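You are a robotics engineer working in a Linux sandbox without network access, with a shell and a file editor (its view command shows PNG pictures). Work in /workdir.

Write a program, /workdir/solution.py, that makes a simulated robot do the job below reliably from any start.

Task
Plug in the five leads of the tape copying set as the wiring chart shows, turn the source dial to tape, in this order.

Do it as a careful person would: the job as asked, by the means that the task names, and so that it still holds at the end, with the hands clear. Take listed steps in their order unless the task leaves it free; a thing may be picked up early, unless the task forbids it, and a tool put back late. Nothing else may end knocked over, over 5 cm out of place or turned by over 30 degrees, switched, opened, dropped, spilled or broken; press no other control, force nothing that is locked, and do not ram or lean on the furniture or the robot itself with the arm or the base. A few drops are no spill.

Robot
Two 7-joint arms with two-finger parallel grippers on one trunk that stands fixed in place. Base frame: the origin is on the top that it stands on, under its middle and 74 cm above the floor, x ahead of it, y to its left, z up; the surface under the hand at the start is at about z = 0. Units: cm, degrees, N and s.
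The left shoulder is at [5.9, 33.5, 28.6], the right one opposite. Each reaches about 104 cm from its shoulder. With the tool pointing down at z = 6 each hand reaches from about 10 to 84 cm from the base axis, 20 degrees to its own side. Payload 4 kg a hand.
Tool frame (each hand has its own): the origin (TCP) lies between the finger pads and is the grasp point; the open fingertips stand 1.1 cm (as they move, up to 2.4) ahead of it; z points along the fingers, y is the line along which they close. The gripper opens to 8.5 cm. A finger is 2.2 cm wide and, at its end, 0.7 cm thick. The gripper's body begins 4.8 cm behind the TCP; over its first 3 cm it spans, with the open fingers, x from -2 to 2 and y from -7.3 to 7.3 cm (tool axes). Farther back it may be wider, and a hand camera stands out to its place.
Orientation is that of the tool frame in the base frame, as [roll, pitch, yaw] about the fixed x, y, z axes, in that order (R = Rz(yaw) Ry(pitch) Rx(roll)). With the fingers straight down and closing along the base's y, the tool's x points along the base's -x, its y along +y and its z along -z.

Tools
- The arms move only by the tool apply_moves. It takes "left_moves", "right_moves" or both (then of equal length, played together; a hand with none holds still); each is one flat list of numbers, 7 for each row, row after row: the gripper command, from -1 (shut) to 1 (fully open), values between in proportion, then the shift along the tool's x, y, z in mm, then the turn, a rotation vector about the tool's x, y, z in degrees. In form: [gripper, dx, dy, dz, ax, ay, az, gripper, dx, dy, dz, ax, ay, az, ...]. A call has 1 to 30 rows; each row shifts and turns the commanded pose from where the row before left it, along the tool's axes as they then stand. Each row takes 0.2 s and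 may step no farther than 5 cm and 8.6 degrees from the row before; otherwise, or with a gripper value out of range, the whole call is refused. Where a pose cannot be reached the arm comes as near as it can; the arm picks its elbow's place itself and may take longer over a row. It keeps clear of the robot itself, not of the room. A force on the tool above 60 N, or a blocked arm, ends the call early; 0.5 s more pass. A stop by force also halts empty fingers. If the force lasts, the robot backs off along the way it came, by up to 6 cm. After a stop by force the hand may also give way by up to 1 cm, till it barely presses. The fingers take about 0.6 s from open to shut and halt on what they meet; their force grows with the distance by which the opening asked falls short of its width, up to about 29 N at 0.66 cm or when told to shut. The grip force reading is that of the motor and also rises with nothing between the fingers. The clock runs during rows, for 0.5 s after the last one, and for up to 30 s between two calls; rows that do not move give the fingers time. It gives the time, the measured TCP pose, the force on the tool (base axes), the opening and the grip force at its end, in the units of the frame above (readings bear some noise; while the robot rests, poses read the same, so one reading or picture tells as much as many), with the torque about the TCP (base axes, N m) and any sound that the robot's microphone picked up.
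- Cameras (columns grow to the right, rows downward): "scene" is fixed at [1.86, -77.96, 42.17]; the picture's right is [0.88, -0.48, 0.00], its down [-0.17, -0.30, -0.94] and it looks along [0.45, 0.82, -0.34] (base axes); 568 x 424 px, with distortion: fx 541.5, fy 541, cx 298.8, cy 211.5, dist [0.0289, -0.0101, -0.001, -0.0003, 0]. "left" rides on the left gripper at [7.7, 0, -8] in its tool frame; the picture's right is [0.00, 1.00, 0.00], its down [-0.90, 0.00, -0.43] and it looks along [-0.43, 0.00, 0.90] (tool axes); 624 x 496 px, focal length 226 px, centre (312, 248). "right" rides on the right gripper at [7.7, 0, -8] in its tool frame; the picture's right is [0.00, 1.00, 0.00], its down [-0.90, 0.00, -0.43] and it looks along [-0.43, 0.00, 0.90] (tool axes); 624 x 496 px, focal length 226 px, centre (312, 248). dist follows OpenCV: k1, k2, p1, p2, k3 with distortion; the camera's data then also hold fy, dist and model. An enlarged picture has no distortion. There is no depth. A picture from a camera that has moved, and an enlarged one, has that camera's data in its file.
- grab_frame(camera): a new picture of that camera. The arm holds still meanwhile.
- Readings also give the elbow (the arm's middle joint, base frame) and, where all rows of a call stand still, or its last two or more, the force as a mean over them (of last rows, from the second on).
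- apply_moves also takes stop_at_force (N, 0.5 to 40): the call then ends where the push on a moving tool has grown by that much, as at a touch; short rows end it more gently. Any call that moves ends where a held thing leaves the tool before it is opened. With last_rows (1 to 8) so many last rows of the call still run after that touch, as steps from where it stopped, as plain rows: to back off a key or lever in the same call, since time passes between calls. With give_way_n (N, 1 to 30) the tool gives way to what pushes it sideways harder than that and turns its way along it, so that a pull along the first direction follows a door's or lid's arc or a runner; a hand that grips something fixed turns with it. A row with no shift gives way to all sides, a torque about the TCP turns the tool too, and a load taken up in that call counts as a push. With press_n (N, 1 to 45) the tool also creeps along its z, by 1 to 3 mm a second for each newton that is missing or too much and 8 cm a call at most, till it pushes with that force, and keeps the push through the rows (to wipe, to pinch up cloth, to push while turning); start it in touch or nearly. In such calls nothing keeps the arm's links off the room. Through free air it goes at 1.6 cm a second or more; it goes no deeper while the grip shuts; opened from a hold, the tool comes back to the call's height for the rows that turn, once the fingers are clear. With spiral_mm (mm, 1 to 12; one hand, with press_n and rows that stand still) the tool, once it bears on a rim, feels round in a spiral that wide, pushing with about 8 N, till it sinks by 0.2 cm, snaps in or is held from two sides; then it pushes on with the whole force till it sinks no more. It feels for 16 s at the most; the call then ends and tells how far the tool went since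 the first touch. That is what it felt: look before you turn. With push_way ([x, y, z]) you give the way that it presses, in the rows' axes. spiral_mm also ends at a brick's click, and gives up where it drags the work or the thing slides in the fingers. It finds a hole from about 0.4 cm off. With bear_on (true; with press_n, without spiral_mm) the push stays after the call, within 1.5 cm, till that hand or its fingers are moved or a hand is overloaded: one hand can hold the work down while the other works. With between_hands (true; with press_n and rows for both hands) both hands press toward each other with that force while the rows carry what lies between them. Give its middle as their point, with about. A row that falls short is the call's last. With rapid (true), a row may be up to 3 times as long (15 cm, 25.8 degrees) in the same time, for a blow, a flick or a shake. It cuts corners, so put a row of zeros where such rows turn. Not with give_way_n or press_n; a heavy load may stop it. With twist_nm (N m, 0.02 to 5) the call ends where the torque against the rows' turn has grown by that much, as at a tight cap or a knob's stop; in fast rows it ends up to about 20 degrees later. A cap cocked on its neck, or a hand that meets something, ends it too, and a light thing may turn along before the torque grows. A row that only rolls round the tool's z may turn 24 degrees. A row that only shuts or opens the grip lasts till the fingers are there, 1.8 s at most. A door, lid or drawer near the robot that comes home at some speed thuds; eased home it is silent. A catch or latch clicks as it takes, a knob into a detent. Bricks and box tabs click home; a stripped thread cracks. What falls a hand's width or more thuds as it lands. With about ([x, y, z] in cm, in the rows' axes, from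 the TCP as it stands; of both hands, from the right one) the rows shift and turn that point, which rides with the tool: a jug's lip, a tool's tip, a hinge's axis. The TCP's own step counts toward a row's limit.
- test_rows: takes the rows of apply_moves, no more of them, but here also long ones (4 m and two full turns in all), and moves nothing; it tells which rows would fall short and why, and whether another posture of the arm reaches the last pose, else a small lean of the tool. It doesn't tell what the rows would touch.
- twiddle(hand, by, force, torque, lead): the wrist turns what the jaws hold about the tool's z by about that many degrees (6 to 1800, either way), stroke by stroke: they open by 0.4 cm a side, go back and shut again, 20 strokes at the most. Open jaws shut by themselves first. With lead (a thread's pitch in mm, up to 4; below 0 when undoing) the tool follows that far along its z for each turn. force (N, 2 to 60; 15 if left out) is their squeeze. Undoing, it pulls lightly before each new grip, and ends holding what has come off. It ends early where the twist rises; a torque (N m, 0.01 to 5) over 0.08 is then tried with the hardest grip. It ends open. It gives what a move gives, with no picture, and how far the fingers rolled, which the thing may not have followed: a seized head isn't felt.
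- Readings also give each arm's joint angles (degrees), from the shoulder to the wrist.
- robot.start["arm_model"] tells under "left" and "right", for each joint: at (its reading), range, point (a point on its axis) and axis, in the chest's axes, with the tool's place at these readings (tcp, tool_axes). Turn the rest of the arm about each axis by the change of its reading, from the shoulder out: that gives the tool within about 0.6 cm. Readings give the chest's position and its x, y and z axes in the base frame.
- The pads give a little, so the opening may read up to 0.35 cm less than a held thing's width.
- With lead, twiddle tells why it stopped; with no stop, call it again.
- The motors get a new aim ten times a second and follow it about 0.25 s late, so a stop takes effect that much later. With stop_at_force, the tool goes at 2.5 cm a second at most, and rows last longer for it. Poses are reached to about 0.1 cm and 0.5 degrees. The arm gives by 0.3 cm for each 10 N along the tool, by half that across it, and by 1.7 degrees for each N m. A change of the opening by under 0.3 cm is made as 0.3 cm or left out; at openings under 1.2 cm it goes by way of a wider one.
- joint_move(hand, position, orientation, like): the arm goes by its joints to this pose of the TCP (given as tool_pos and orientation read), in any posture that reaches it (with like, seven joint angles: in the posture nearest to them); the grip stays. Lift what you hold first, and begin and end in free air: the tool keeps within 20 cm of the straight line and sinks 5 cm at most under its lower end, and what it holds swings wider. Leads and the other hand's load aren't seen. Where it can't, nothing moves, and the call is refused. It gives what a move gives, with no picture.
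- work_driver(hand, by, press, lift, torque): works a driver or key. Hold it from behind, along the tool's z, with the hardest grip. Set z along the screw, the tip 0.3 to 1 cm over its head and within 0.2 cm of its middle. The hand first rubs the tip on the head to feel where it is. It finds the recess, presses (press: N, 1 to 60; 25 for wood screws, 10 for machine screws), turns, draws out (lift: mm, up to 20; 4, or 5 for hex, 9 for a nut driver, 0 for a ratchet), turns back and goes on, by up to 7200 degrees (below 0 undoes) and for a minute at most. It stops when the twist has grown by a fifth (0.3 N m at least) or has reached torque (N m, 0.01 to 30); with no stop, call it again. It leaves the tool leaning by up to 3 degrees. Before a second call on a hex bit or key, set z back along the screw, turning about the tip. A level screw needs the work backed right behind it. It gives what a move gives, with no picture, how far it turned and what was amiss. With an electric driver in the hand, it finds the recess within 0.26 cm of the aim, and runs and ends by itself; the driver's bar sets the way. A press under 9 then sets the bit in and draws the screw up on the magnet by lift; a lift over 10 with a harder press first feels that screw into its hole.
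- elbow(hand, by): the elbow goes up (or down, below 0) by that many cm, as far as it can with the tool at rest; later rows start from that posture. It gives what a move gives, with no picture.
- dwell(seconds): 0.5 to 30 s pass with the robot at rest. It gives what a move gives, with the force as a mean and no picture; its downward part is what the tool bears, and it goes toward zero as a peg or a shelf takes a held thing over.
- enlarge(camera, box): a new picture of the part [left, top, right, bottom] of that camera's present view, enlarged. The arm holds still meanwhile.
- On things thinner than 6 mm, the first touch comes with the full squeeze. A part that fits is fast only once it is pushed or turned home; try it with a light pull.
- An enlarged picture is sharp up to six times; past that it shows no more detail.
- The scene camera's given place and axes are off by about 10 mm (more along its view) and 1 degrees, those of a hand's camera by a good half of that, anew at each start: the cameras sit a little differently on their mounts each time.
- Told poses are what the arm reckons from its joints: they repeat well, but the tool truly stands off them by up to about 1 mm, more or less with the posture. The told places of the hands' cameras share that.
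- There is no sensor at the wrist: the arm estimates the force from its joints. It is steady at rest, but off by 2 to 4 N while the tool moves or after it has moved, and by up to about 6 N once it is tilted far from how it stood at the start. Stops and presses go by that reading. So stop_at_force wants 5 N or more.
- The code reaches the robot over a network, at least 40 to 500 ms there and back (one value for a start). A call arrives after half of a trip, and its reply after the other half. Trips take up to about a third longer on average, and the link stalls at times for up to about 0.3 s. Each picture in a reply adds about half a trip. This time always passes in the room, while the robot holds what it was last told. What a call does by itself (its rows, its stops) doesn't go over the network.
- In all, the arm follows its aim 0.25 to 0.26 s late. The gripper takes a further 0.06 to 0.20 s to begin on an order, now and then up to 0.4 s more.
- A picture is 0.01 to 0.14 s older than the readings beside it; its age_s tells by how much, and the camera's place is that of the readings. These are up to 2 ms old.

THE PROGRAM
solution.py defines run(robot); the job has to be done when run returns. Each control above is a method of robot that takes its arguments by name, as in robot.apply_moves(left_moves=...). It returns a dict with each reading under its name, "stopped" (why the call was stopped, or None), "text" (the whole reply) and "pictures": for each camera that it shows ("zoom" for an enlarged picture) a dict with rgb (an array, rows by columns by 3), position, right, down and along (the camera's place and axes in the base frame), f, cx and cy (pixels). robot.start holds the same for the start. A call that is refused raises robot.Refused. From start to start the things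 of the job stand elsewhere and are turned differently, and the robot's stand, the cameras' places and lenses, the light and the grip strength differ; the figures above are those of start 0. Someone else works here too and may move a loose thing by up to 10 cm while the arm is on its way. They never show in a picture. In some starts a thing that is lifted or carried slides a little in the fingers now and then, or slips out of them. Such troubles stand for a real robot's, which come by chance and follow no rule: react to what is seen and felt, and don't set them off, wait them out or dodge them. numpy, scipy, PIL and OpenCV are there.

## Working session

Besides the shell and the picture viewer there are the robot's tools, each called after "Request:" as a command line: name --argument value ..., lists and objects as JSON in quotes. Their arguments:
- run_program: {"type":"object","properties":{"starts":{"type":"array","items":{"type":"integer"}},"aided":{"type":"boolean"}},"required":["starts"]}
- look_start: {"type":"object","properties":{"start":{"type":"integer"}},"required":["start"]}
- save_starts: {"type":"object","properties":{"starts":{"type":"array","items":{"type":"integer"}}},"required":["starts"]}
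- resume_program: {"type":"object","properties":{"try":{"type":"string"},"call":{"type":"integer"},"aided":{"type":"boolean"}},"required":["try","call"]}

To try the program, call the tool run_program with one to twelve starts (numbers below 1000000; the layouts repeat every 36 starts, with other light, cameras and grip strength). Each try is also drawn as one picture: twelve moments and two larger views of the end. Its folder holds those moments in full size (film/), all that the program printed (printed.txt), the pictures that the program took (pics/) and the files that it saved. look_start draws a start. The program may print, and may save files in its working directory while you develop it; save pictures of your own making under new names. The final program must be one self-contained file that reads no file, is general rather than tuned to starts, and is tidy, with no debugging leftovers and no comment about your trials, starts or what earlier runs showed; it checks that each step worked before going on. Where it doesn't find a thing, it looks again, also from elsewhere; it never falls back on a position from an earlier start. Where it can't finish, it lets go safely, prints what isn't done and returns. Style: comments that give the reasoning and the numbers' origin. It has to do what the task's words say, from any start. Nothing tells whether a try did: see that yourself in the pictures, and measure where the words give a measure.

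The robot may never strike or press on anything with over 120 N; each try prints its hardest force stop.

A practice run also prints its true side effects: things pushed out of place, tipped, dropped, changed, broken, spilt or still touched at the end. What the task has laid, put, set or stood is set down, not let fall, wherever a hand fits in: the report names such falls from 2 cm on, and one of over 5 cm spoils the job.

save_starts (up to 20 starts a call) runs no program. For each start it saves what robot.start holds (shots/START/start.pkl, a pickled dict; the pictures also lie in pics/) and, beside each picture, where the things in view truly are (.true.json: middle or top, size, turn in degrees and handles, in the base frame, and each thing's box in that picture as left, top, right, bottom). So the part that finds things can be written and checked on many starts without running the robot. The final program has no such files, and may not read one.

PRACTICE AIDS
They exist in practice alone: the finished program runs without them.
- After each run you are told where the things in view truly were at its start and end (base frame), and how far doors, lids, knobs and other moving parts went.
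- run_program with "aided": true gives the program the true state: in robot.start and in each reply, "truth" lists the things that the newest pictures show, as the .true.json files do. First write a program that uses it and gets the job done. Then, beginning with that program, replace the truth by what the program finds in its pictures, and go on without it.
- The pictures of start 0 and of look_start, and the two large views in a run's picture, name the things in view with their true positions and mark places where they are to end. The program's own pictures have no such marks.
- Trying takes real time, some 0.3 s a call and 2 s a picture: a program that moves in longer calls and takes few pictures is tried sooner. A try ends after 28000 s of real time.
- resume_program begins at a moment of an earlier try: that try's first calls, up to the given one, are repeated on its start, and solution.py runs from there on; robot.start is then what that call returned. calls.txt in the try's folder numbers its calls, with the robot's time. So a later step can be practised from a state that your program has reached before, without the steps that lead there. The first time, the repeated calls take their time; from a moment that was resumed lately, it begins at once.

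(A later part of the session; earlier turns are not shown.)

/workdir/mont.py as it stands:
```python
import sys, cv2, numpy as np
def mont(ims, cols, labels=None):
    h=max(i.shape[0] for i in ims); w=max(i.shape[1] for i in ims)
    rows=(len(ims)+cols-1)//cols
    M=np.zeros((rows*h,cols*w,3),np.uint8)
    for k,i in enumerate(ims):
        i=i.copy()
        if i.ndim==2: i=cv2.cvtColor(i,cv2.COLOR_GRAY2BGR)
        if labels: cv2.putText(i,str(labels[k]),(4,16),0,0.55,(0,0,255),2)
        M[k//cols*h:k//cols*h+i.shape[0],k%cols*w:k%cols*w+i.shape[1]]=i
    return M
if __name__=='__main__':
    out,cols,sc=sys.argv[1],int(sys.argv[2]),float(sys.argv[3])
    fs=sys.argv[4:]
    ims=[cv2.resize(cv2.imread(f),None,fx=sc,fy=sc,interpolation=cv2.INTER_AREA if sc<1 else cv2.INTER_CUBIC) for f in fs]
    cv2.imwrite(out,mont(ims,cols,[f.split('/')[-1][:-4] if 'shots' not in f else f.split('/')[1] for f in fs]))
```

Request:
resume_program --try "042_start121" --call 254

```text
start 121: the program ran to its end; ended at 479 s after 7 calls; force stops 0; side effects: none; picture: runs/044_start121/film.png
truly, at the start (base frame, cm): red lead middle [10.4, 9.1, 0.3]; red plug middle [22.1, 12.9, 0.6], turned -85.0 degrees; red plug middle [22.4, 6.5, 0.6], turned -87.0 degrees; yellow lead middle [22.3, 14.0, 0.3]; yellow plug middle [34.1, 11.8, 0.6], turned -116.0 degrees; yellow plug middle [31.3, 6.0, 0.6], turned -116.0 degrees; green lead middle [24.2, -10.3, 0.3]; green plug middle [36.4, -11.2, 0.6], turned -109.0 degrees; green plug middle [34.3, -17.3, 0.6], turned -109.0 degrees; white lead middle [20.8, -23.0, 0.3]; white plug middle [33.1, -21.9, 0.6], turned -100.0 degrees; white plug middle [32.0, -28.2, 0.6], turned -100.0 degrees; blue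 lead middle [22.5, -31.4, 0.3]; blue plug middle [34.5, -32.5, 0.5], turned -111.0 degrees; blue plug middle [32.2, -38.5, 0.5], turned -111.0 degrees; source dial middle [47.9, -17.0, 8.1], turned to 0.0 degrees (shut 0.0, open 120.0)
truly, at the end (base frame, cm): red lead middle [12.7, 11.0, 0.3]; red plug middle [24.6, 7.3, 0.6], turned -119.0 degrees; red plug middle [22.6, 6.2, 0.6], turned -95.0 degrees; yellow lead middle [20.0, 38.5, 0.3]; yellow plug middle [32.2, 45.7, 0.8], turned -72.0 degrees; yellow plug middle [29.9, 36.5, 0.6], turned -71.0 degrees; green lead middle [19.7, -60.8, 0.3]; green plug middle [29.6, -57.7, 0.6], turned -109.0 degrees; green plug middle [32.6, -67.0, 0.7], turned -107.0 degrees; white lead middle [20.8, -23.0, 0.3]; white plug middle [33.1, -21.9, 0.6], turned -100.0 degrees; white plug middle [32.0, -28.2, 0.6], turned -100.0 degrees; blue lead middle [22.5, -31.4, 0.3]; blue plug middle [34.5, -32.5, 0.5], turned -111.0 degrees; blue plug middle [32.2, -38.5, 0.5], turned -111.0 degrees; source dial middle [47.9, -17.0, 8.1], turned to 0.0 degrees (shut 0.0, open 120.0)
truly, parts that move: source dial turns from 0 (shut) to 120 (open) degrees: 0 at the start, 0 to 0 on the way, 0 at the end
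start [24.19  7.43  3.58] [-0.5, 0.0, 2.9] 2.13
down [24.18  7.38  3.56] [-2.0, -0.2, 9.7] 2.17
open [24.17  7.42  3.57] [-0.1, -0.1, 1.2] 4.64
up [24.12  7.4   9.33] [0.2, -1.8, 1.6] 4.64
```

```bash
cd /workdir; cp final_c.py solution.py; python3 mont.py v/a.png 4 0.5 $(ls runs/043_start127/pics/*zoom.png) $(ls runs/044_start121/pics/*zoom.png)
```

```text
(no output)
```

View /workdir/v/a.png

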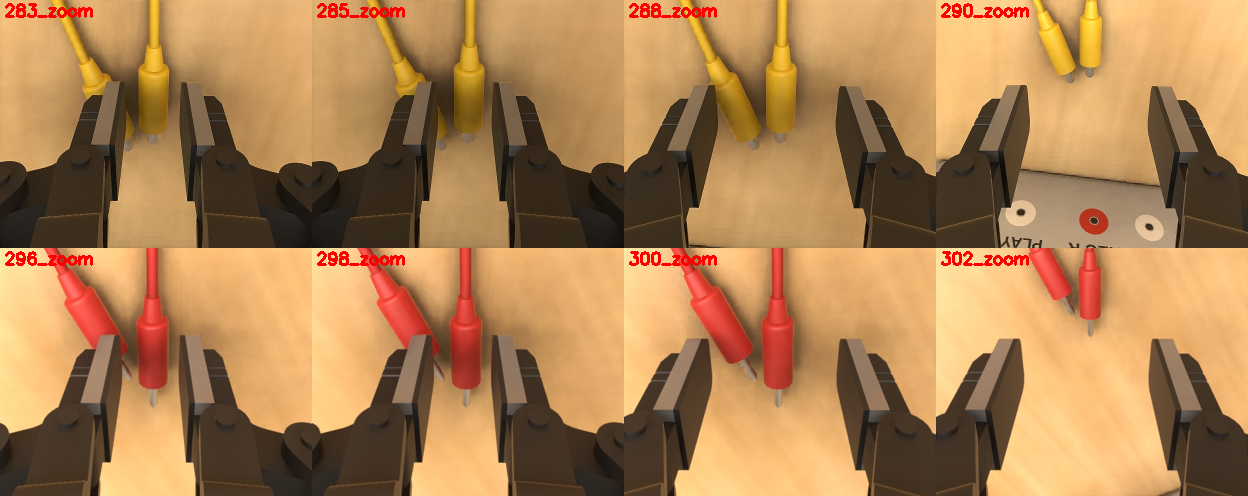

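```bash
cd /workdir && cmp solution.py final_c.py && echo same && wc -l solution.py && ls src && grep -n "def look_closely" -A70 solution.py
```

```text
same
1488 solution.py
a_base.py
b_arm.py
c_calib.py
d_devices.py
e_leads.py
f_grip.py
g_job.py
rec.py
x_collect.py
x_dev.py
x_hang.py
x_probe.py
x_push.py
x_reach.py
1007:    def look_closely(self, plug, yaw):
1008-        """The plug as it lies now, seen from above and 10 cm to either side with the tool at this yaw."""
1009-        lead, middle, sightings = plug.lead, plug.at(-BODY / 2), []
1010-        for left in (10, -10, 0):
1011-            with contextlib.suppress(Unreachable):
1012-                self.view_above(plug.at(-BODY / 2, left) - 3 * heading(yaw), yaw)
1013-                view = self.arm.look(middle, 4)
1014-                table = self.table_map([view], middle[0] + np.array([-9, 9]), middle[1] + np.array([-9, 9]), 0.05,
1015-                                       lead.height / 2)
1016-                # Seen at a slant, a body covers more of the map than its own width.
1017-                slope = abs((view.eye - middle) @ heading(plug.yaw + 90)) / view.eye[2]
1018-                width = lead.width * np.hypot(1, slope) if lead.round else lead.width + lead.height * slope
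1019-                sightings += [(view.eye, seen) for seen in table.plugs(dataclasses.replace(lead, width=width))
1020-                              if np.linalg.norm(seen.front - plug.front) < 1.8 and abs(wrapped(seen.yaw - plug.yaw)) < 30][:1]
1021-            if len(sightings) == 2:
1022-                if abs((sightings[0][0] - sightings[1][0]) @ heading(plug.yaw + 90)) > 7:
1023-                    return triangulate(lead, sightings)
1024-                break
1025-        if not sightings:
1026-            raise Trouble(f"the {lead.colour} plug is no longer where it was")
1027-        return dataclasses.replace(sightings[-1][1], lead=lead)
1028-
1029-    def plug_in_socket(self, lead, end):
1030-        """The plug that sticks in a socket, seen from above; None where there is none."""
1031-        device = self.devices[end[0]]
1032-        socket, ahead = device.socket(end[1]), heading(device.yaw)
1033-        self.take_over(self.arm_for(socket[1]))
1034-        self.view_above(socket - 3 * ahead, device.yaw)
1035-        table = TableMap([self.arm.look(socket - 2 * ahead, 5)], socket[0] + np.array([-9, 4]), socket[1] + np.array([-6, 6]),
1036-                         0.05, [other.corners(SOCKET_Z) for other in self.placed], SOCKET_Z)
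1037-        plug = table.fit_plug(lead, socket - BODY / 2 * ahead, device.yaw, 2.4, 12)
1038-        return dataclasses.replace(plug, front=np.array([*plug.front[:2], SOCKET_Z])) if plug.likeness > 0.3 else None
1039-
1040-    # ------------------------------------------------------------ planning
1041-
1042-    def takes(self, plug, table, tilts, behinds=(GRIP,), turns=(0,)):
1043-        """The ways in which an arm could take a plug where it lies. Those that have failed there before cost more."""
1044-        failed = [plan for plan in self.failed if np.linalg.norm(plan.plug.front - plug.front) < 1]
1045-        for arm, tilt, behind, turn in itertools.product(self.arms, tilts, behinds, turns):
1046-            grip = Grip.from_table(plug, tilt, behind, turn)
1047-            pose = grip.pose(plug.front, plug.yaw)
1048-            if arm.ease(pose) > 0.5 and clearance(pose, plug.lead.width + PLAY, self.placed) > 0.5:
1049-                cost = 2 / arm.ease(pose) + 0.1 * (arm is not self.arm) + 0.3 * bool(turn) + abs(behind - GRIP) \
1050-                    + 3 * table.crowding(plug, behind) \
1051-                    + sum(1 + (plan.arm is arm) + (plan.grip == grip) + (plan.grip.behind == behind) for plan in failed) / 2
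1052-                yield Plan(arm, plug, grip, cost)
1053-
1054-    def can_put(self, plan, front, yaw):
1055-        """Whether the plan's arm can bring its plug to that pose without passing the end of joint 7's travel."""
1056-        take, put = plan.grip.pose(plan.plug.front, plan.plug.yaw), plan.grip.pose(front, yaw)
1057-        return plan.arm.ease(put) > 0.5 and abs(plan.arm.stretch(*take)[2] - plan.arm.stretch(*put)[2]) < 180 \
1058-            and clearance(put, plan.plug.lead.width + PLAY, self.placed) > 0.3
1059-
1060-    def insertions(self, plug, table, end):
1061-        """The plans by which a plug could go from where it lies into that socket."""
1062-        device = self.devices[end[0]]
1063-        socket, ahead = device.socket(end[1]), heading(device.yaw)
1064-        for plan in self.takes(plug, table, (0, 3, 6, 9, 12, 15, 18)):
1065-            ease = plan.arm.ease(*(plan.grip.pose(socket + way * ahead, device.yaw) for way in (-2.5, 0.5)))
1066-            if ease > 0.5 and self.can_put(plan, socket, device.yaw):
1067-                yield dataclasses.replace(plan, end=end, cost=plan.cost + 2 / ease + abs(plan.grip.tilt - 9) / 20)
1068-
1069-    # ------------------------------------------------------------ handling things
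1070-
1071-    def nudge(self, device, left, slant=0.0, distance=5.0):
1072-        """Push on a device's front with the shut fingers, so far left of its middle. Returns how far it went."""
1073-        arm, ahead, way = self.arm, heading(device.yaw), heading(device.yaw + slant)
1074-        # The fingertips bear on the plain part of the front, just above the sockets' rings.
1075-        point = device.front + left * heading(device.yaw + 90) + (RING + 0.3) * UP
1076-        touch, axes = Grip(10, 0.0, FINGER).pose(point, device.yaw)
1077-        run_up = 1.0 / (way @ ahead)
```

```bash
cd /workdir && sed -n 1,330p solution.py
```

```text
"""Plug in the five leads of the tape copying set as its wiring chart shows, then turn the source dial to TAPE.

All looking is done with the hand cameras. Lengths are in cm, angles in degrees and forces in N, in the base frame.
The sizes and colours of the set's parts are built in; where they stand and lie is found anew each time.

1. Each hand camera is calibrated on the devices' print, since its told pose is off by more than a socket forgives.
2. The devices are found by their coloured sockets and eased back against the batten, which bears the plugs' push.
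3. Each plug is found by its colour, taken from the table, felt into its socket and pushed till it is heard to snap
   home. A lead that lies where the loop of an earlier one will hang is laid aside first. Then every seat is looked at.
4. The dial's pointer is read, the dial is turned, and the pointer is read again.

A step that does not come out as planned raises Trouble; the hand then lets go and the step begins with a new look.
"""
import collections
import contextlib
import dataclasses
import itertools
from dataclasses import dataclass

import cv2
import numpy as np
from scipy.optimize import least_squares
from scipy.spatial.transform import Rotation

UP = np.array([0.0, 0.0, 1.0])


class Trouble(Exception):
    """A step did not come out as planned."""


class Unreachable(Trouble):
    """An arm cannot get where it is wanted; nothing has been touched."""


def heading(yaw):
    """The level unit vector that points yaw degrees left of straight ahead."""
    return np.array([np.cos(np.radians(yaw)), np.sin(np.radians(yaw)), 0.0])


def wrapped(angle):
    """The same angle between -180 and 180."""
    return (angle + 180.0) % 360.0 - 180.0


def turned(degrees):
    """The rotation matrix of a rotation vector."""
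    return Rotation.from_rotvec(degrees, degrees=True).as_matrix()


def tool_axes(yaw, tilt=0.0, roll=0.0):
    """The tool with its fingers down, leaning forward by tilt, its camera behind it as seen along yaw."""
    return turned([0, 0, yaw]) @ turned([roll, 0, 0]) @ turned([0, -tilt, 0]) @ np.diag([-1.0, 1.0, -1.0])


def yaw_and_tilt(axes):
    """The inverse of tool_axes, for a tool without roll."""
    yaw = np.degrees(np.arctan2(-axes[0, 1], axes[1, 1]))
    return yaw, np.degrees(np.arctan2(axes[:, 2] @ heading(yaw), -axes[2, 2]))


class View:
    """A picture with the pose of its camera, corrected by mount (shift in cm and turn in degrees, camera axes)."""

    def __init__(self, picture, mount):
        self.picture = picture
        self.rgb = np.ascontiguousarray(picture["rgb"], dtype=np.uint8)
        told = Rotation.from_matrix(np.stack([picture[k] for k in ("right", "down", "along")], 1)).as_matrix()
        self.eye = np.asarray(picture["position"], float) + told @ mount[:3]
        self.axes = told @ turned(mount[3:])
        self.f = picture["f"]
        self.centre = np.array([picture["cx"], picture["cy"]]) - 0.5  # OpenCV counts from a pixel's middle

    def project(self, points):
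        local = (np.asarray(points, float) - self.eye) @ self.axes
        return local[..., :2] / np.maximum(local[..., 2:], 1e-3) * self.f + self.centre

    def rays(self, pixels):
        flat = (np.asarray(pixels, float) - self.centre) / self.f
        rays = np.concatenate([flat, np.ones_like(flat[..., :1])], -1) @ self.axes.T
        return rays / np.linalg.norm(rays, axis=-1, keepdims=True)

    def sees(self, points, margin=2):
        pixels = self.project(points)
        return np.all((pixels > margin) & (pixels < np.array(self.rgb.shape[1::-1]) - 1 - margin), axis=-1)

    def sample(self, points, image=None):
        """The picture's values at a two-dimensional array of points."""
        pixels = np.clip(self.project(points), -1e4, 1e4).astype(np.float32)
        image = self.rgb.astype(np.float32) if image is None else image
        return cv2.remap(image, pixels[..., 0], pixels[..., 1], cv2.INTER_LINEAR, borderMode=cv2.BORDER_REPLICATE)


# ---------------------------------------------------------------- the arms

FULL_GAP = 8.52  # the fingers' opening at the gripper command 1
WRIST = 31.0  # from the TCP back to the wrist's joint, from the arm's model
NEAREST, FARTHEST = 25.5, 72.0  # the wrist's distance from the shoulder at the limits of the elbow
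PUSH = 30.5  # the hardest level push that the wrist bears with the tool upright
ABOVE = 19.0  # a TCP height at which the fingers clear the 14 cm of the speaker
HOME = (np.array([34.0, 0.0, 38.0]), tool_axes(0, -10))  # high in free air, over the middle of the leads
CAMERA_AT = np.array([7.7, 0.0, -8.05])  # the hand camera's nominal place and axes in the tool frame
CAMERA_AXES = np.array([[0.0, 1.0, 0.0], [-0.9031, 0.0, -0.4294], [-0.4294, 0.0, 0.9031]]).T
PICTURE = np.array([624.0, 496.0])  # its size and focal length in pixels
FOCAL = 226.3


class Arm:
    """One arm with its gripper and camera. Poses are a TCP position and the tool's axes as columns."""

    def __init__(self, robot, name, readings):
        self.robot, self.name, self.readings = robot, name, readings
        self.side = 1 if name == "left" else -1
        self.shoulder = np.array([6.0, 33.0 * self.side, 28.6])  # on joint 1's axis, from the arm's model
        # The corners of a box round the arm's foot.
        self.pedestal = np.array(list(itertools.product((0.0, 12.5), self.side * np.array([27.0, 40.0]), (0.0, 25.0))))
        self.opening = FULL_GAP
        self.mount = np.zeros(6)  # how the camera really sits; see View
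        self.snapped = False  # set when a plug is heard to go home

    def read(self, what):
        return self.readings[f"{self.name}_{what}"]

    @property
    def place(self):
        return np.array(self.read("tool_pos"), float)

    @property
    def axes(self):
        return Rotation.from_euler("xyz", self.read("orientation"), degrees=True).as_matrix()

    def call(self, control, **arguments):
        try:
            reply = getattr(self.robot, control)(**arguments)
        except self.robot.Refused as refusal:
            raise Trouble(f"{control} was refused: {refusal}") from None
        self.readings.update(reply)
        self.snapped |= "snap" in str(reply.get("heard"))
        return reply

    def rows(self, poses, step=4.0, turn=8.0):
        """Rows along straight lines from the measured pose through the given poses, within a row's 5 cm and 8.6 degrees."""
        place, axes = self.place, self.axes
        rows = []
        for goal, goal_axes in poses:
            shift = np.asarray(goal, float) - place
            spin = Rotation.from_matrix(axes.T @ goal_axes).as_rotvec(degrees=True)
            count = max(1, int(np.ceil(max(np.linalg.norm(shift) / step, np.linalg.norm(spin) / turn))))
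            for _ in range(count):
                rows.append([self.opening / FULL_GAP * 2 - 1, *(axes.T @ shift * 10 / count), *(spin / count)])
                axes = axes @ turned(spin / count)
            place = place + shift
        return rows

    def play(self, rows, **options):
        """Run rows, 30 to a call, until one call is stopped."""
        for first in range(0, len(rows), 30):
            moves = [float(value) for row in rows[first:first + 30] for value in row]
            reply = self.call("apply_moves", **{f"{self.name}_moves": moves}, **options)
            if reply["stopped"]:
                break
        return reply

    def move(self, *poses, step=4.0, **options):
        """Go through the poses; it is trouble if the last one is not reached."""
        reply = self.play(self.rows(poses, step), **options)
        if not reply["stopped"] and np.linalg.norm(self.place - poses[-1][0]) > 0.25:
            reply = self.play(self.rows(poses[-1:], step), **options)  # a load had held the hand off its aim
        miss = np.linalg.norm(self.place - poses[-1][0])
        if reply["stopped"] or miss > 0.6:
            raise Trouble(f"the {self.name} hand ended {miss:.1f} cm off its goal ({reply['stopped'] or 'out of reach'})")

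    def push(self, way, distance, force, step=0.2):
        """Go straight along a direction until the push has grown by force; the arm then eases off by itself.

        Short rows make a soft stop. They all go into one call, since a second one would count the force afresh."""
        return self.play(self.rows([(self.place + distance * way, self.axes)], step=max(step, distance / 29)),
                         stop_at_force=force)

    def shift(self, by):
        """Move the aim by one short step, whatever load there is on the hand."""
        return self.play(self.rows([(self.place + by, self.axes)]))

    def drive(self, way, distance):
        """Push a started plug on, by distance at the most, till it snaps home; then take the load off.

        The arm gives unevenly, so a plain push also loads the plug sideways, which jams it. Each step therefore
        yields to the side load, by about two thirds of the arm's own give, but does not follow a device that turns.
        A plug that still sticks is rocked to each side with about 4 N, which is what the force reading may be off."""
        start, ordered, across = self.place, np.zeros(3), np.cross(UP, way)
        most = PUSH / max(-self.axes[2, 2], 0.7)
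        for rock in [0 * UP] * 12 + [0.25 * side for side in (UP, -UP, across, -across) for _ in range(3)]:
            force = np.array(self.read("contact_force"))
            push = -force @ way
            gone = (self.place - start) @ way
            if self.snapped or gone > distance:
                break
            step = np.clip((most - push) * 0.05, -0.1, 0.3) * way + (force + push * way) * (0.04, 0.04, 0.03) \
                + 0.6 * (start + gone * way + rock - self.place)
            ordered += step
            stopped = self.shift(step)["stopped"]
            if stopped:
                return
        self.shift(self.place - start - ordered - 0.1 * way)

    def set_opening(self, opening):
        self.opening = opening
        return self.play([[opening / FULL_GAP * 2 - 1, 0, 0, 0, 0, 0, 0]] * 2)

    def stretch(self, place, axes):
        """The wrist's distance from the shoulder, the angle by which it lies inward, and about where joint 7 is.

        With the elbow up, joint 7 reads about 165 when arm and tool both point ahead, and takes up what they differ by."""
        reach = np.asarray(place) - WRIST * axes[:, 2] - self.shoulder
        inward = np.degrees(np.arctan2(-self.side * reach[1], reach[0]))
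        return np.linalg.norm(reach), inward, wrapped(120.0 - inward - self.side * yaw_and_tilt(axes)[0]) + 45.0

    def ease(self, *poses):
        """How far the worst of these poses is from the arm's limits, in cm; 5 degrees of joint 7 count as one.

        Joint 7 stops at 175 degrees either way, and swinging the elbow shifts that span by about 40."""
        stretches = [self.stretch(*pose) for pose in poses]
        return min(min(reach - NEAREST, FARTHEST - reach, (210.0 - roll) / 5, (roll + 130.0) / 5)
                   for reach, _, roll in stretches)

    def can(self, *poses):
        """Whether the arm really gets through these poses from where it is."""
        rows = self.rows(poses, step=30.0, turn=60.0)
        try:
            reply = self.robot.test_rows(**{f"{self.name}_moves": [float(value) for row in rows for value in row]})
        except self.robot.Refused:
            return False
        return "every row is in reach" in reply["text"]

    def reachable(self, place, axes):
        """The pose, lifted where the wrist would come too near the shoulder and drawn in where it is too far."""
        place = np.array(place, float)
        while self.stretch(place, axes)[0] < NEAREST + 2:
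            place[2] += 1.0
        while self.stretch(place, axes)[0] > FARTHEST - 1:
            place -= heading(-self.side * self.stretch(place, axes)[1])
        return place, axes

    def way_to(self, place, axes):
        """Poses up, across above the devices and down, turning the way round that joint 7 allows."""
        ends = []
        for at, tool in ((self.place, self.axes), (np.asarray(place, float), axes)):
            _, inward, roll = self.stretch(at, tool)
            ends.append(np.r_[at[:2], max(at[2], ABOVE), self.side * (165.0 - inward - roll), yaw_and_tilt(tool)[1]])
        poses = []
        for *at, yaw, tilt in np.linspace(*ends, 2 + int(max(abs(ends[1] - ends[0]) / (12, 12, 12, 40, 40)))):
            poses.append(self.reachable(at, tool_axes(yaw, tilt)))
        return [*poses, (np.asarray(place, float), axes)]

    def jump(self, place, axes):
        """Go by the joints to a pose high in free air, into the posture with the elbow up and outward."""
        _, inward, roll = self.stretch(place, axes)
        like = [inward - 30, 30, -45, 100, 25, 60, min(roll, 160)]
        reply = self.call("joint_move", hand=self.name, position=[float(v) for v in place], like=[float(v) for v in like],
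                          orientation=Rotation.from_matrix(axes).as_euler("xyz", degrees=True).tolist())
        if reply["stopped"]:
            raise Trouble(reply["stopped"])

    def withdraw(self):
        """Go up and back from the devices, to where a move by the joints has room to swing."""
        x, y, z = self.place
        up = self.reachable((x, y, max(z, ABOVE)), self.axes)
        self.play(self.rows([up, self.reachable((min(x, 34), y, max(z, 30)), self.axes)]))

    def travel(self, pose, *onward):
        """Go by way of free air to a pose, in a posture from which the onward poses can be reached too."""
        # Near its own shoulder the arm may drift into leaning backward, which runs joint 1 into its stop later on.
        if self.read("joint angles")[1] < -10 or not self.can(*self.way_to(*pose), *onward):
            self.withdraw()
            self.jump(*HOME)
            if not self.can(*self.way_to(*pose), *onward):
                raise Unreachable(f"the {self.name} arm does not reach all the way from {np.round(pose[0])}")
        self.move(*self.way_to(*pose))

    def park(self):
        """Stand out to the own side, where the other arm can work the whole row."""
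        self.withdraw()
        self.jump([32, 60 * self.side, 28], tool_axes(75 * self.side))

    def camera_pose(self, place, axes):
        """Where the camera is, and its axes, with the tool in this pose."""
        told = axes @ CAMERA_AXES
        return place + axes @ CAMERA_AT + told @ self.mount[:3], told @ turned(self.mount[3:])

    def tool_seen(self, view):
        """The tool's pose by a picture's camera data, which are steadier than the tool's own readings."""
        axes = view.axes @ turned(self.mount[3:]).T @ CAMERA_AXES.T
        return view.eye - self.camera_pose(np.zeros(3), axes)[0], axes

    def look(self, at=None, zoom=1.0):
        """A picture, or an enlarged part of it about a point."""
        if at is None:
            return View(self.robot.grab_frame(camera=self.name)["pictures"][self.name], self.mount)
        eye, axes = self.camera_pose(self.place, self.axes)
        local = (np.asarray(at) - eye) @ axes
        half = PICTURE / 2 / zoom
        middle = np.clip(PICTURE / 2 + FOCAL * local[:2] / max(local[2], 1.0), half, PICTURE - half)
        box = [int(round(v)) for v in (*(middle - half), *(middle + half))]
        return View(self.robot.enlarge(camera=self.name, box=box)["pictures"]["zoom"], self.mount)


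# ---------------------------------------------------------------- how each hand camera really sits

def soft(residuals, scale):
    """Residuals in units of scale, flattened as by a Cauchy loss so that stray ones count little."""
    return np.sign(residuals) * np.sqrt(np.log1p((residuals / scale) ** 2))


def matched_features(views):
    """Rows of (view, other view, pixel, other pixel) for printed details that two views share."""
    sift = cv2.SIFT_create(1200, contrastThreshold=0.03, enable_precise_upscale=True)
    found = [sift.detectAndCompute(cv2.cvtColor(view.rgb, cv2.COLOR_RGB2GRAY), None) for view in views]
    rows = []
    for i, j in itertools.combinations(range(len(views)), 2):
        if min(len(found[i][0]), len(found[j][0])) < 2:
            continue
        pairs = [a for a, b in cv2.BFMatcher().knnMatch(found[i][1], found[j][1], k=2) if a.distance < 0.7 * b.distance]
        for pair in pairs:
            one, other = found[i][0][pair.queryIdx].pt, found[j][0][pair.trainIdx].pt
            a, b = views[i].rays(one), views[j].rays(other)
            depths = np.linalg.lstsq(np.stack([a, -b], 1), views[j].eye - views[i].eye, rcond=None)[0]
            here, there = views[i].eye + a * depths[0], views[j].eye + b * depths[1]
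            # The gripper stays put in the picture, and the rays to a true detail pass within the mount's error.
            if np.hypot(one[0] - other[0], one[1] - other[1]) > 6 and depths.min() > 12 and depths.max() < 70 \
                    and np.linalg.norm(here - there) < 3 and here[2] > -3:
```

```bash
cd /workdir && sed -n 700,1006p solution.py
```

```text
        kept = []
        for plug in sorted(found, key=lambda plug: -plug.likeness):
            # A plug's tail can pass for a second, fainter plug: none may overlap a clearer one.
            spine = plug.at(np.linspace(-BODY, 0, 6))[:, None]
            if plug.likeness > least and all(
                    np.linalg.norm(spine - other.at(np.linspace(-BODY - RELIEF, 0, 12)), axis=-1).min() > 0.8
                    for other in kept):
                kept.append(plug)
        return kept


# ---------------------------------------------------------------- a plug in the hand

TIP = 2.38  # from the TCP to the fingertips when they are nearly shut
FINGER = 1.1  # half the width of a finger
GRIP = 1.68  # from a plug body's front back to the fingers' middle, which leaves them 0.6 clear of the device
PLAY = 0.9  # by how much the fingers open wider than a plug, to take it or let it go


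def gripper_points(opening):
    """Points on the outline of the fingers, the gripper's body, the wrist and the camera, in the tool frame."""
    half = opening / 2
    slices = ((2.4, 1.1, half + 0.7), (0.8, 1.1, half + 1.3), (-1.4, 1.4, half + 1.9), (-3.0, 1.4, min(half + 3.2, 7.0)),
              (-4.8, 1.9, min(half + 5.0, 7.3)), (-6.3, 1.9, 7.3), (-7.8, 1.9, 7.3))
    points = [(x, y, z) for z, deep, wide in slices for x in (-deep, deep) for y in np.linspace(-wide, wide, 9)]
    for z, radius in ((-8.8, 2.3), (-8.8, 3.3), (-8.8, 4.3), (-8.8, 5.3), (-11.0, 5.3), (-14.0, 5.3), (-17.0, 5.3)):
        points += [radius * heading(angle) + z * UP for angle in range(0, 360, 20)]
    points += itertools.product((5.0, 7.7, 10.4), (-2.4, 0.0, 2.4), (-6.0, -11.0))
    return np.array(points)


def clearance(pose, opening, devices):
    """How near the hand comes to any of the devices."""
    place, axes = pose
    points = place + gripper_points(opening) @ axes.T
    return min(device.distance(points) for device in devices)


@dataclass
class Grip:
    """A way to hold a level plug: the tool leans by tilt, and its fingertips reach drop below the plug's axis."""
    tilt: float
    drop: float
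    behind: float = GRIP
    turn: float = 0.0  # 180 puts the camera on the side of the pin

    @classmethod
    def from_table(cls, plug, tilt, behind, turn):
        """Half a centimetre past the axis, or as low as it goes: the fingers' corners stay a millimetre above the table."""
        lean = tilt - plug.dip * np.cos(np.radians(turn))
        room = plug.front[2] + behind * np.sin(np.radians(plug.dip)) - 0.1 - FINGER * abs(np.sin(np.radians(lean)))
        return cls(tilt, min(0.5, room), behind, turn)

    @classmethod
    def behind_body(cls, tilt):
        """On the thin strain relief: the fingers' front edges bear on the back of the body and cannot slip."""
        return cls(tilt, max(0.7, 0.2 + FINGER * np.sin(np.radians(tilt))), BODY + FINGER * np.cos(np.radians(tilt)) + 0.3)

    def pose(self, front, yaw, dip=0.0):
        """The tool's pose that puts the plug's front there, with its nose down by dip."""
        frame = turned([0, 0, yaw]) @ turned([0, dip, 0])
        axes = frame @ tool_axes(self.turn, self.tilt)
        return front - frame @ (self.behind, 0, self.drop) - TIP * axes[:, 2], axes

    def seen_shift(self, view, tool, lead):
        """By how much the held plug's front, seen against the wood, lies further ahead than it should."""
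        place, axes = tool
        frame = axes @ tool_axes(0, self.tilt).T
        front = place + TIP * axes[:, 2] + frame @ (self.behind, 0, self.drop)
        image = log_colours(view)
        tints = image[..., (0, 2)] - image[..., 1:2]
        wood = np.median(view.sample((front + patch((-5.5, -4.0), (-2.5, 2.5)) @ frame.T[:2])[None], tints)[0], axis=0)
        # From behind and above, the outline is the front's upper rim to either side of the pin.
        left = np.r_[np.linspace(0.5, 0.67, 5), -np.linspace(0.5, 0.67, 5)] * lead.width / 2
        up = np.sqrt(lead.width ** 2 / 4 - left ** 2) if lead.round else lead.height / 2 + 0 * left
        rim, steps = front + np.stack([0 * left, left, up], 1) @ frame.T, np.linspace(0.7, -0.7, 71)
        share = (view.sample(rim[:, None] + steps[:, None] * frame[:, 0], tints) - wood) @ lead.tint \
            / np.dot(lead.tint, lead.tint)
        sides = cv2.blur(share.reshape(2, 5, -1).mean(1), (3, 1))
        inside = sides > max(0.4, 0.6 * np.percentile(sides, 85))
        return np.mean([steps[row.argmax()] if row.any() else -1.0 for row in inside])


# ---------------------------------------------------------------- the job

CARRY = 5.0  # height of a carried plug's axis: over the plugged cords, and low in case it slips
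STAGE = 9.0  # this far before a device, the camera sees a held plug against the wood
SNAG = 9.0  # a pull on a carried plug that would begin to drag a device
PRESSES = 5  # how often a started plug is pushed again
LIFTS = 3  # how often a lead is laid aside; each time its cord is bent further
HANGING = 44.0  # held by one plug at this height, a lead hangs clear of the table
LOOP = 21.0  # how far the loop of a plugged lead reaches out from the devices
TABLE = 64.0  # the table's ends are 69 from the middle of the row


@dataclass(eq=False)
class Plan:
    """A way to take a plug, and the socket that it is meant for. A cost of 1 is about that of a doubtful reach."""
    arm: Arm
    plug: Plug
    grip: Grip
    cost: float
    end: tuple = None


class Job:
    """What is known of the set, and the steps that change it."""

    def __init__(self, robot):
        readings = dict(robot.start)
        self.arms = [Arm(robot, name, readings) for name in ("left", "right")]
        self.arm = None  # the one at work
        self.devices = copying_set()
        self.settled = {}  # copies of the long devices as they stood when pushed against the batten
        self.found_yaw = {}  # each device's yaw before it was first pushed
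        self.failed = []  # plans that came to nothing
        self.presses = collections.Counter()
        self.lifts = collections.Counter()
        self.spots = []  # where plugs have been laid afresh
        self.lies_at = {}  # for each lead, the y at which it was last seen or laid
        self.tries = 0  # how often the present step has failed; a repeated look is taken from elsewhere
        self.dial_set = False

    @property
    def placed(self):
        return [device for device in self.devices.values() if device.front is not None]

    @property
    def middle(self):
        """The middle of the row's front, on the table; the weights follow from the devices' widths."""
        return (self.devices["cassette player"].front * 0.27 + self.devices["audio converter"].front * 0.73) * (1, 1, 0)

    def state(self, end):
        """True where the plug is home, False where it is only started, None where the socket is empty."""
        return self.devices[end[0]].plugged.get(end[1])

    def take_over(self, arm):
        """One arm works at a time; the other stands out of its way."""
        if arm is not self.arm:
            if self.arm:
                self.arm.park()
            self.arm = None
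            arm.jump(*HOME)
            self.arm = arm

    def arm_for(self, y):
        """The arm at work, unless that place lies well over on the other's side."""
        return self.arm if self.arm and self.arm.side * y > -10 else self.arms[int(y < 0)]

    def persist(self, step, *arguments):
        """Do a step, with up to six tries."""
        for self.tries in range(6):
            try:
                result = step(*arguments)
                self.tries = 0
                return result
            except (Trouble, ValueError) as trouble:  # a fit to a useless picture may end in the latter
                self.let_go()
                reason = str(trouble)
        self.tries = 0
        raise Trouble(reason)

    def let_go(self):
        """Lay down what the hand holds, open it and go up."""
        arm = self.arm
        if arm is None:
            return
        if arm.opening == 0 and arm.read("finger_gap") > 0.2:
            arm.push(-UP, max(0.1, arm.place[2] - TIP - 0.15), 7)  # the lightest touch that the force reading shows
        if arm.opening < 1:
            arm.set_opening(arm.read("finger_gap") + PLAY)
        if arm.place[2] < ABOVE - 6:
            arm.shift(6 * UP)

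    # ------------------------------------------------------------ looking

    def calibrate(self):
        """Look at the devices' print from many sides and work out how the camera sits. Returns the views."""
        arm, side = self.arm, self.arm.side
        views = []
        for x, y, z, yaw, tilt, roll in ((45, 0, 24, 0, -10, 0), (42, -4, 24, 75, 0, 0), (35, -16, 18, 35, 30, 0),
                                         (34, -14, 24, 0, 20, 0), (36, -4, 18, 0, 20, -25), (36, -4, 17, 0, 45, 0),
                                         (36, 10, 19, -30, 25, 0), (34, 8, 24, 0, 20, 0)):
            arm.move(([x, side * y - 5, z + self.tries], tool_axes(side * yaw, tilt, side * roll)))
            views.append(arm.look())
        mount = fit_mount(views)
        if mount is None:
            raise Trouble(f"the {arm.name} camera could not be calibrated")
        arm.mount = mount
        return [View(view.picture, mount) for view in views[3::2]]

    def view_from(self, target, yaws, distance):
        """Bring the camera to look at a point from 40 degrees above or steeper, along the first of the yaws that it can."""
        arm = self.arm
        if arm.opening < FULL_GAP:
            arm.set_opening(FULL_GAP)
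        yaws = np.asarray(yaws) + (0, 12, -12)[self.tries % 3]
        for steep, farther, yaw, tilt in itertools.product(np.radians((40, 55)), (0, 4, 8), yaws, (20, 10, 0, 30, -10)):
            axes = tool_axes(yaw, tilt)
            eye = target + (distance + farther) * (np.sin(steep) * UP - np.cos(steep) * heading(yaw))
            pose = eye - axes @ CAMERA_AT, axes
            if arm.ease(pose) > 2 and clearance(pose, FULL_GAP, self.placed) > 2.0:
                if np.linalg.norm(arm.place - pose[0]) < 14 and arm.can(pose) and all(
                        clearance(((arm.place + pose[0]) / 2, tool), FULL_GAP, self.placed) > 1.5 for tool in (arm.axes, axes)):
                    return arm.move(pose)
                with contextlib.suppress(Unreachable):
                    return arm.travel(pose)
        raise Trouble(f"the {arm.name} camera cannot get a view of {np.round(target)}")

    def view_above(self, target, yaw):
        """Bring the camera as nearly straight above a point as the arm's reach allows."""
        arm = self.arm
        poses = []
        for tilt, height in itertools.product((0, 10, 20), (ABOVE + 3 * (self.tries % 2), ABOVE - 3)):
            axes = tool_axes(yaw, tilt)
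            poses.append(arm.reachable((target - axes @ CAMERA_AT) * (1, 1, 0) + height * UP, axes))
        for pose in sorted(poses, key=lambda pose: np.linalg.norm((arm.camera_pose(*pose)[0] - target)[:2]) // 2):
            if clearance(pose, arm.opening, self.placed) > 2.0:
                with contextlib.suppress(Unreachable):
                    return arm.travel(pose)
        raise Unreachable(f"the {arm.name} camera cannot get above {np.round(target)}")

    def find(self, device, guess):
        """Find a device within a hand's width of a guess."""
        views, way = [], np.sign(guess[1])
        for yaws in ((0, 15 * way), (30 * way, -20 * way)):
            self.view_from(guess, yaws, 30)
            views.append(self.arm.look(guess, 2 if self.tries < 2 else 1.3))
        spread = np.array([-1, 1]) * (9 + 2 * self.tries)
        likeness, front, yaw = find_device(views, device, guess[0] + spread, guess[1] + spread)
        if likeness < 0.4:  # sockets in plain view come to about 0.8
            raise Trouble(f"the {device.name} was not found")
        device.front, device.yaw = front, yaw

    def find_beside(self, device, neighbour, way):
        """Find a device that stands next to a known one, on its left (way 1) or its right (-1)."""
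        self.find(device, neighbour.front + way * ((device.size[0] + neighbour.size[0]) / 2 + 4) * heading(90))

    def measure(self, device, label, distance=18):
        """Bring a device's pose up to date, exactly at one of its sockets."""
        arm, spread = self.arm, np.array([-3.0, 3.0])
        # The player's REC and PLAY sockets look alike and are 8 cm apart: a long row is matched over more than that.
        sideways = 4 * spread if len(device.sockets) - len(device.plugged) > 3 else spread
        for lost in (False, True):
            if lost:
                self.find(device, device.front)
            self.view_from(device.socket(label), device.yaw + np.array([0, 10, -10]) * arm.side, distance)
            likeness, front, yaw = find_device([arm.look(device.front, 1.6 if len(device.sockets) > 1 else 3)], device,
                                               device.front[0] + spread, device.front[1] + sideways)
            if likeness > 0.33:
                break
        else:
            raise Trouble(f"the {device.name} was not found")
        device.front, device.yaw = front, yaw
        views = [arm.look(device.socket(label), 5)]
        self.view_from(device.socket(label), device.yaw + np.array([35, -35, 20, -20]) * arm.side, distance)
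        views.append(arm.look(device.socket(label), 5))
        centre, yaw, share = fit_socket(views, label, device.socket(label), device.yaw)
        if share < 0.6:
            raise Trouble(f"the socket {label} of the {device.name} could not be made out")
        device.yaw = yaw
        device.front = device.front + (centre - device.socket(label)) * (1, 1, 0)

    def table_map(self, views, x_range, y_range, cell, height=0.6, hidden=()):
        """A map without the devices and the plugs in their sockets."""
        hidden = [*hidden, *(device.corners() for device in self.placed)]
        box = np.array(list(itertools.product((-BODY - RELIEF, 0), (-1.5, 1.5), (-0.8, 0.8))))
        for device in self.placed:
            hidden += [device.socket(label) + box @ turned([0, 0, device.yaw]).T for label in device.plugged]
        return TableMap(views, x_range, y_range, cell, hidden, height)

    def survey(self, y):
        """A map of the table before the devices, for half a metre to either side of y."""
        self.take_over(self.arm_for(y))
        arm, x = self.arm, self.middle[0]
        arm.travel((np.array([x - 12 - 3 * (self.tries % 2), np.clip(y, -40, 40), 38.0]), tool_axes(0, -10)))
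        y_range = np.clip([y - 50, y + 50], self.middle[1] - TABLE, self.middle[1] + TABLE)
        views = [arm.look([x - 18, y + aside, 0], 2) for aside in (-22, 22)]
        # The edge of an arm's white pedestal could pass for a white plug.
        return self.table_map(views, (8, x + 14), y_range, 0.1, hidden=[each.pedestal for each in self.arms])

    def loose_plugs(self, lead):
        """The lead's plugs that lie on the table, the left one first, and a map that shows them."""
        count = sum(self.state(end) is None for end in lead.ends)

        def belief(plug):
            """A clear plug comes to 0.9 and a bend of cord to 0.65 at most; where a hand has failed there may be no plug."""
            return plug.likeness - 0.1 * min(2, sum(np.linalg.norm(plan.plug.front - plug.front) < 2 for plan in self.failed))

        surveys = []
        for y in (self.lies_at.get(lead.colour, self.middle[1]), self.middle[1] + 30, self.middle[1] - 30):
            table = self.survey(y)
            plugs = sorted(table.plugs(lead), key=belief, reverse=True)[:count]
            surveys.append((plugs, table))
            if len(plugs) == count and belief(plugs[-1]) > 0.66:
                break
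        else:
            plugs, table = max(surveys, key=lambda survey: sum(map(belief, survey[0])))
        if not plugs:
            raise Trouble(f"no loose plug of the {lead.colour} lead is to be seen")
        for other in LEADS:
            seen = table.plugs(other, 0.6) if other.colour not in self.lies_at else []
            if seen:
                self.lies_at[other.colour] = np.mean([plug.front[1] for plug in seen])
        self.lies_at[lead.colour] = np.mean([plug.front[1] for plug in plugs])
        return sorted(plugs, key=lambda plug: -plug.at(-BODY - RELIEF)[1]), table
```

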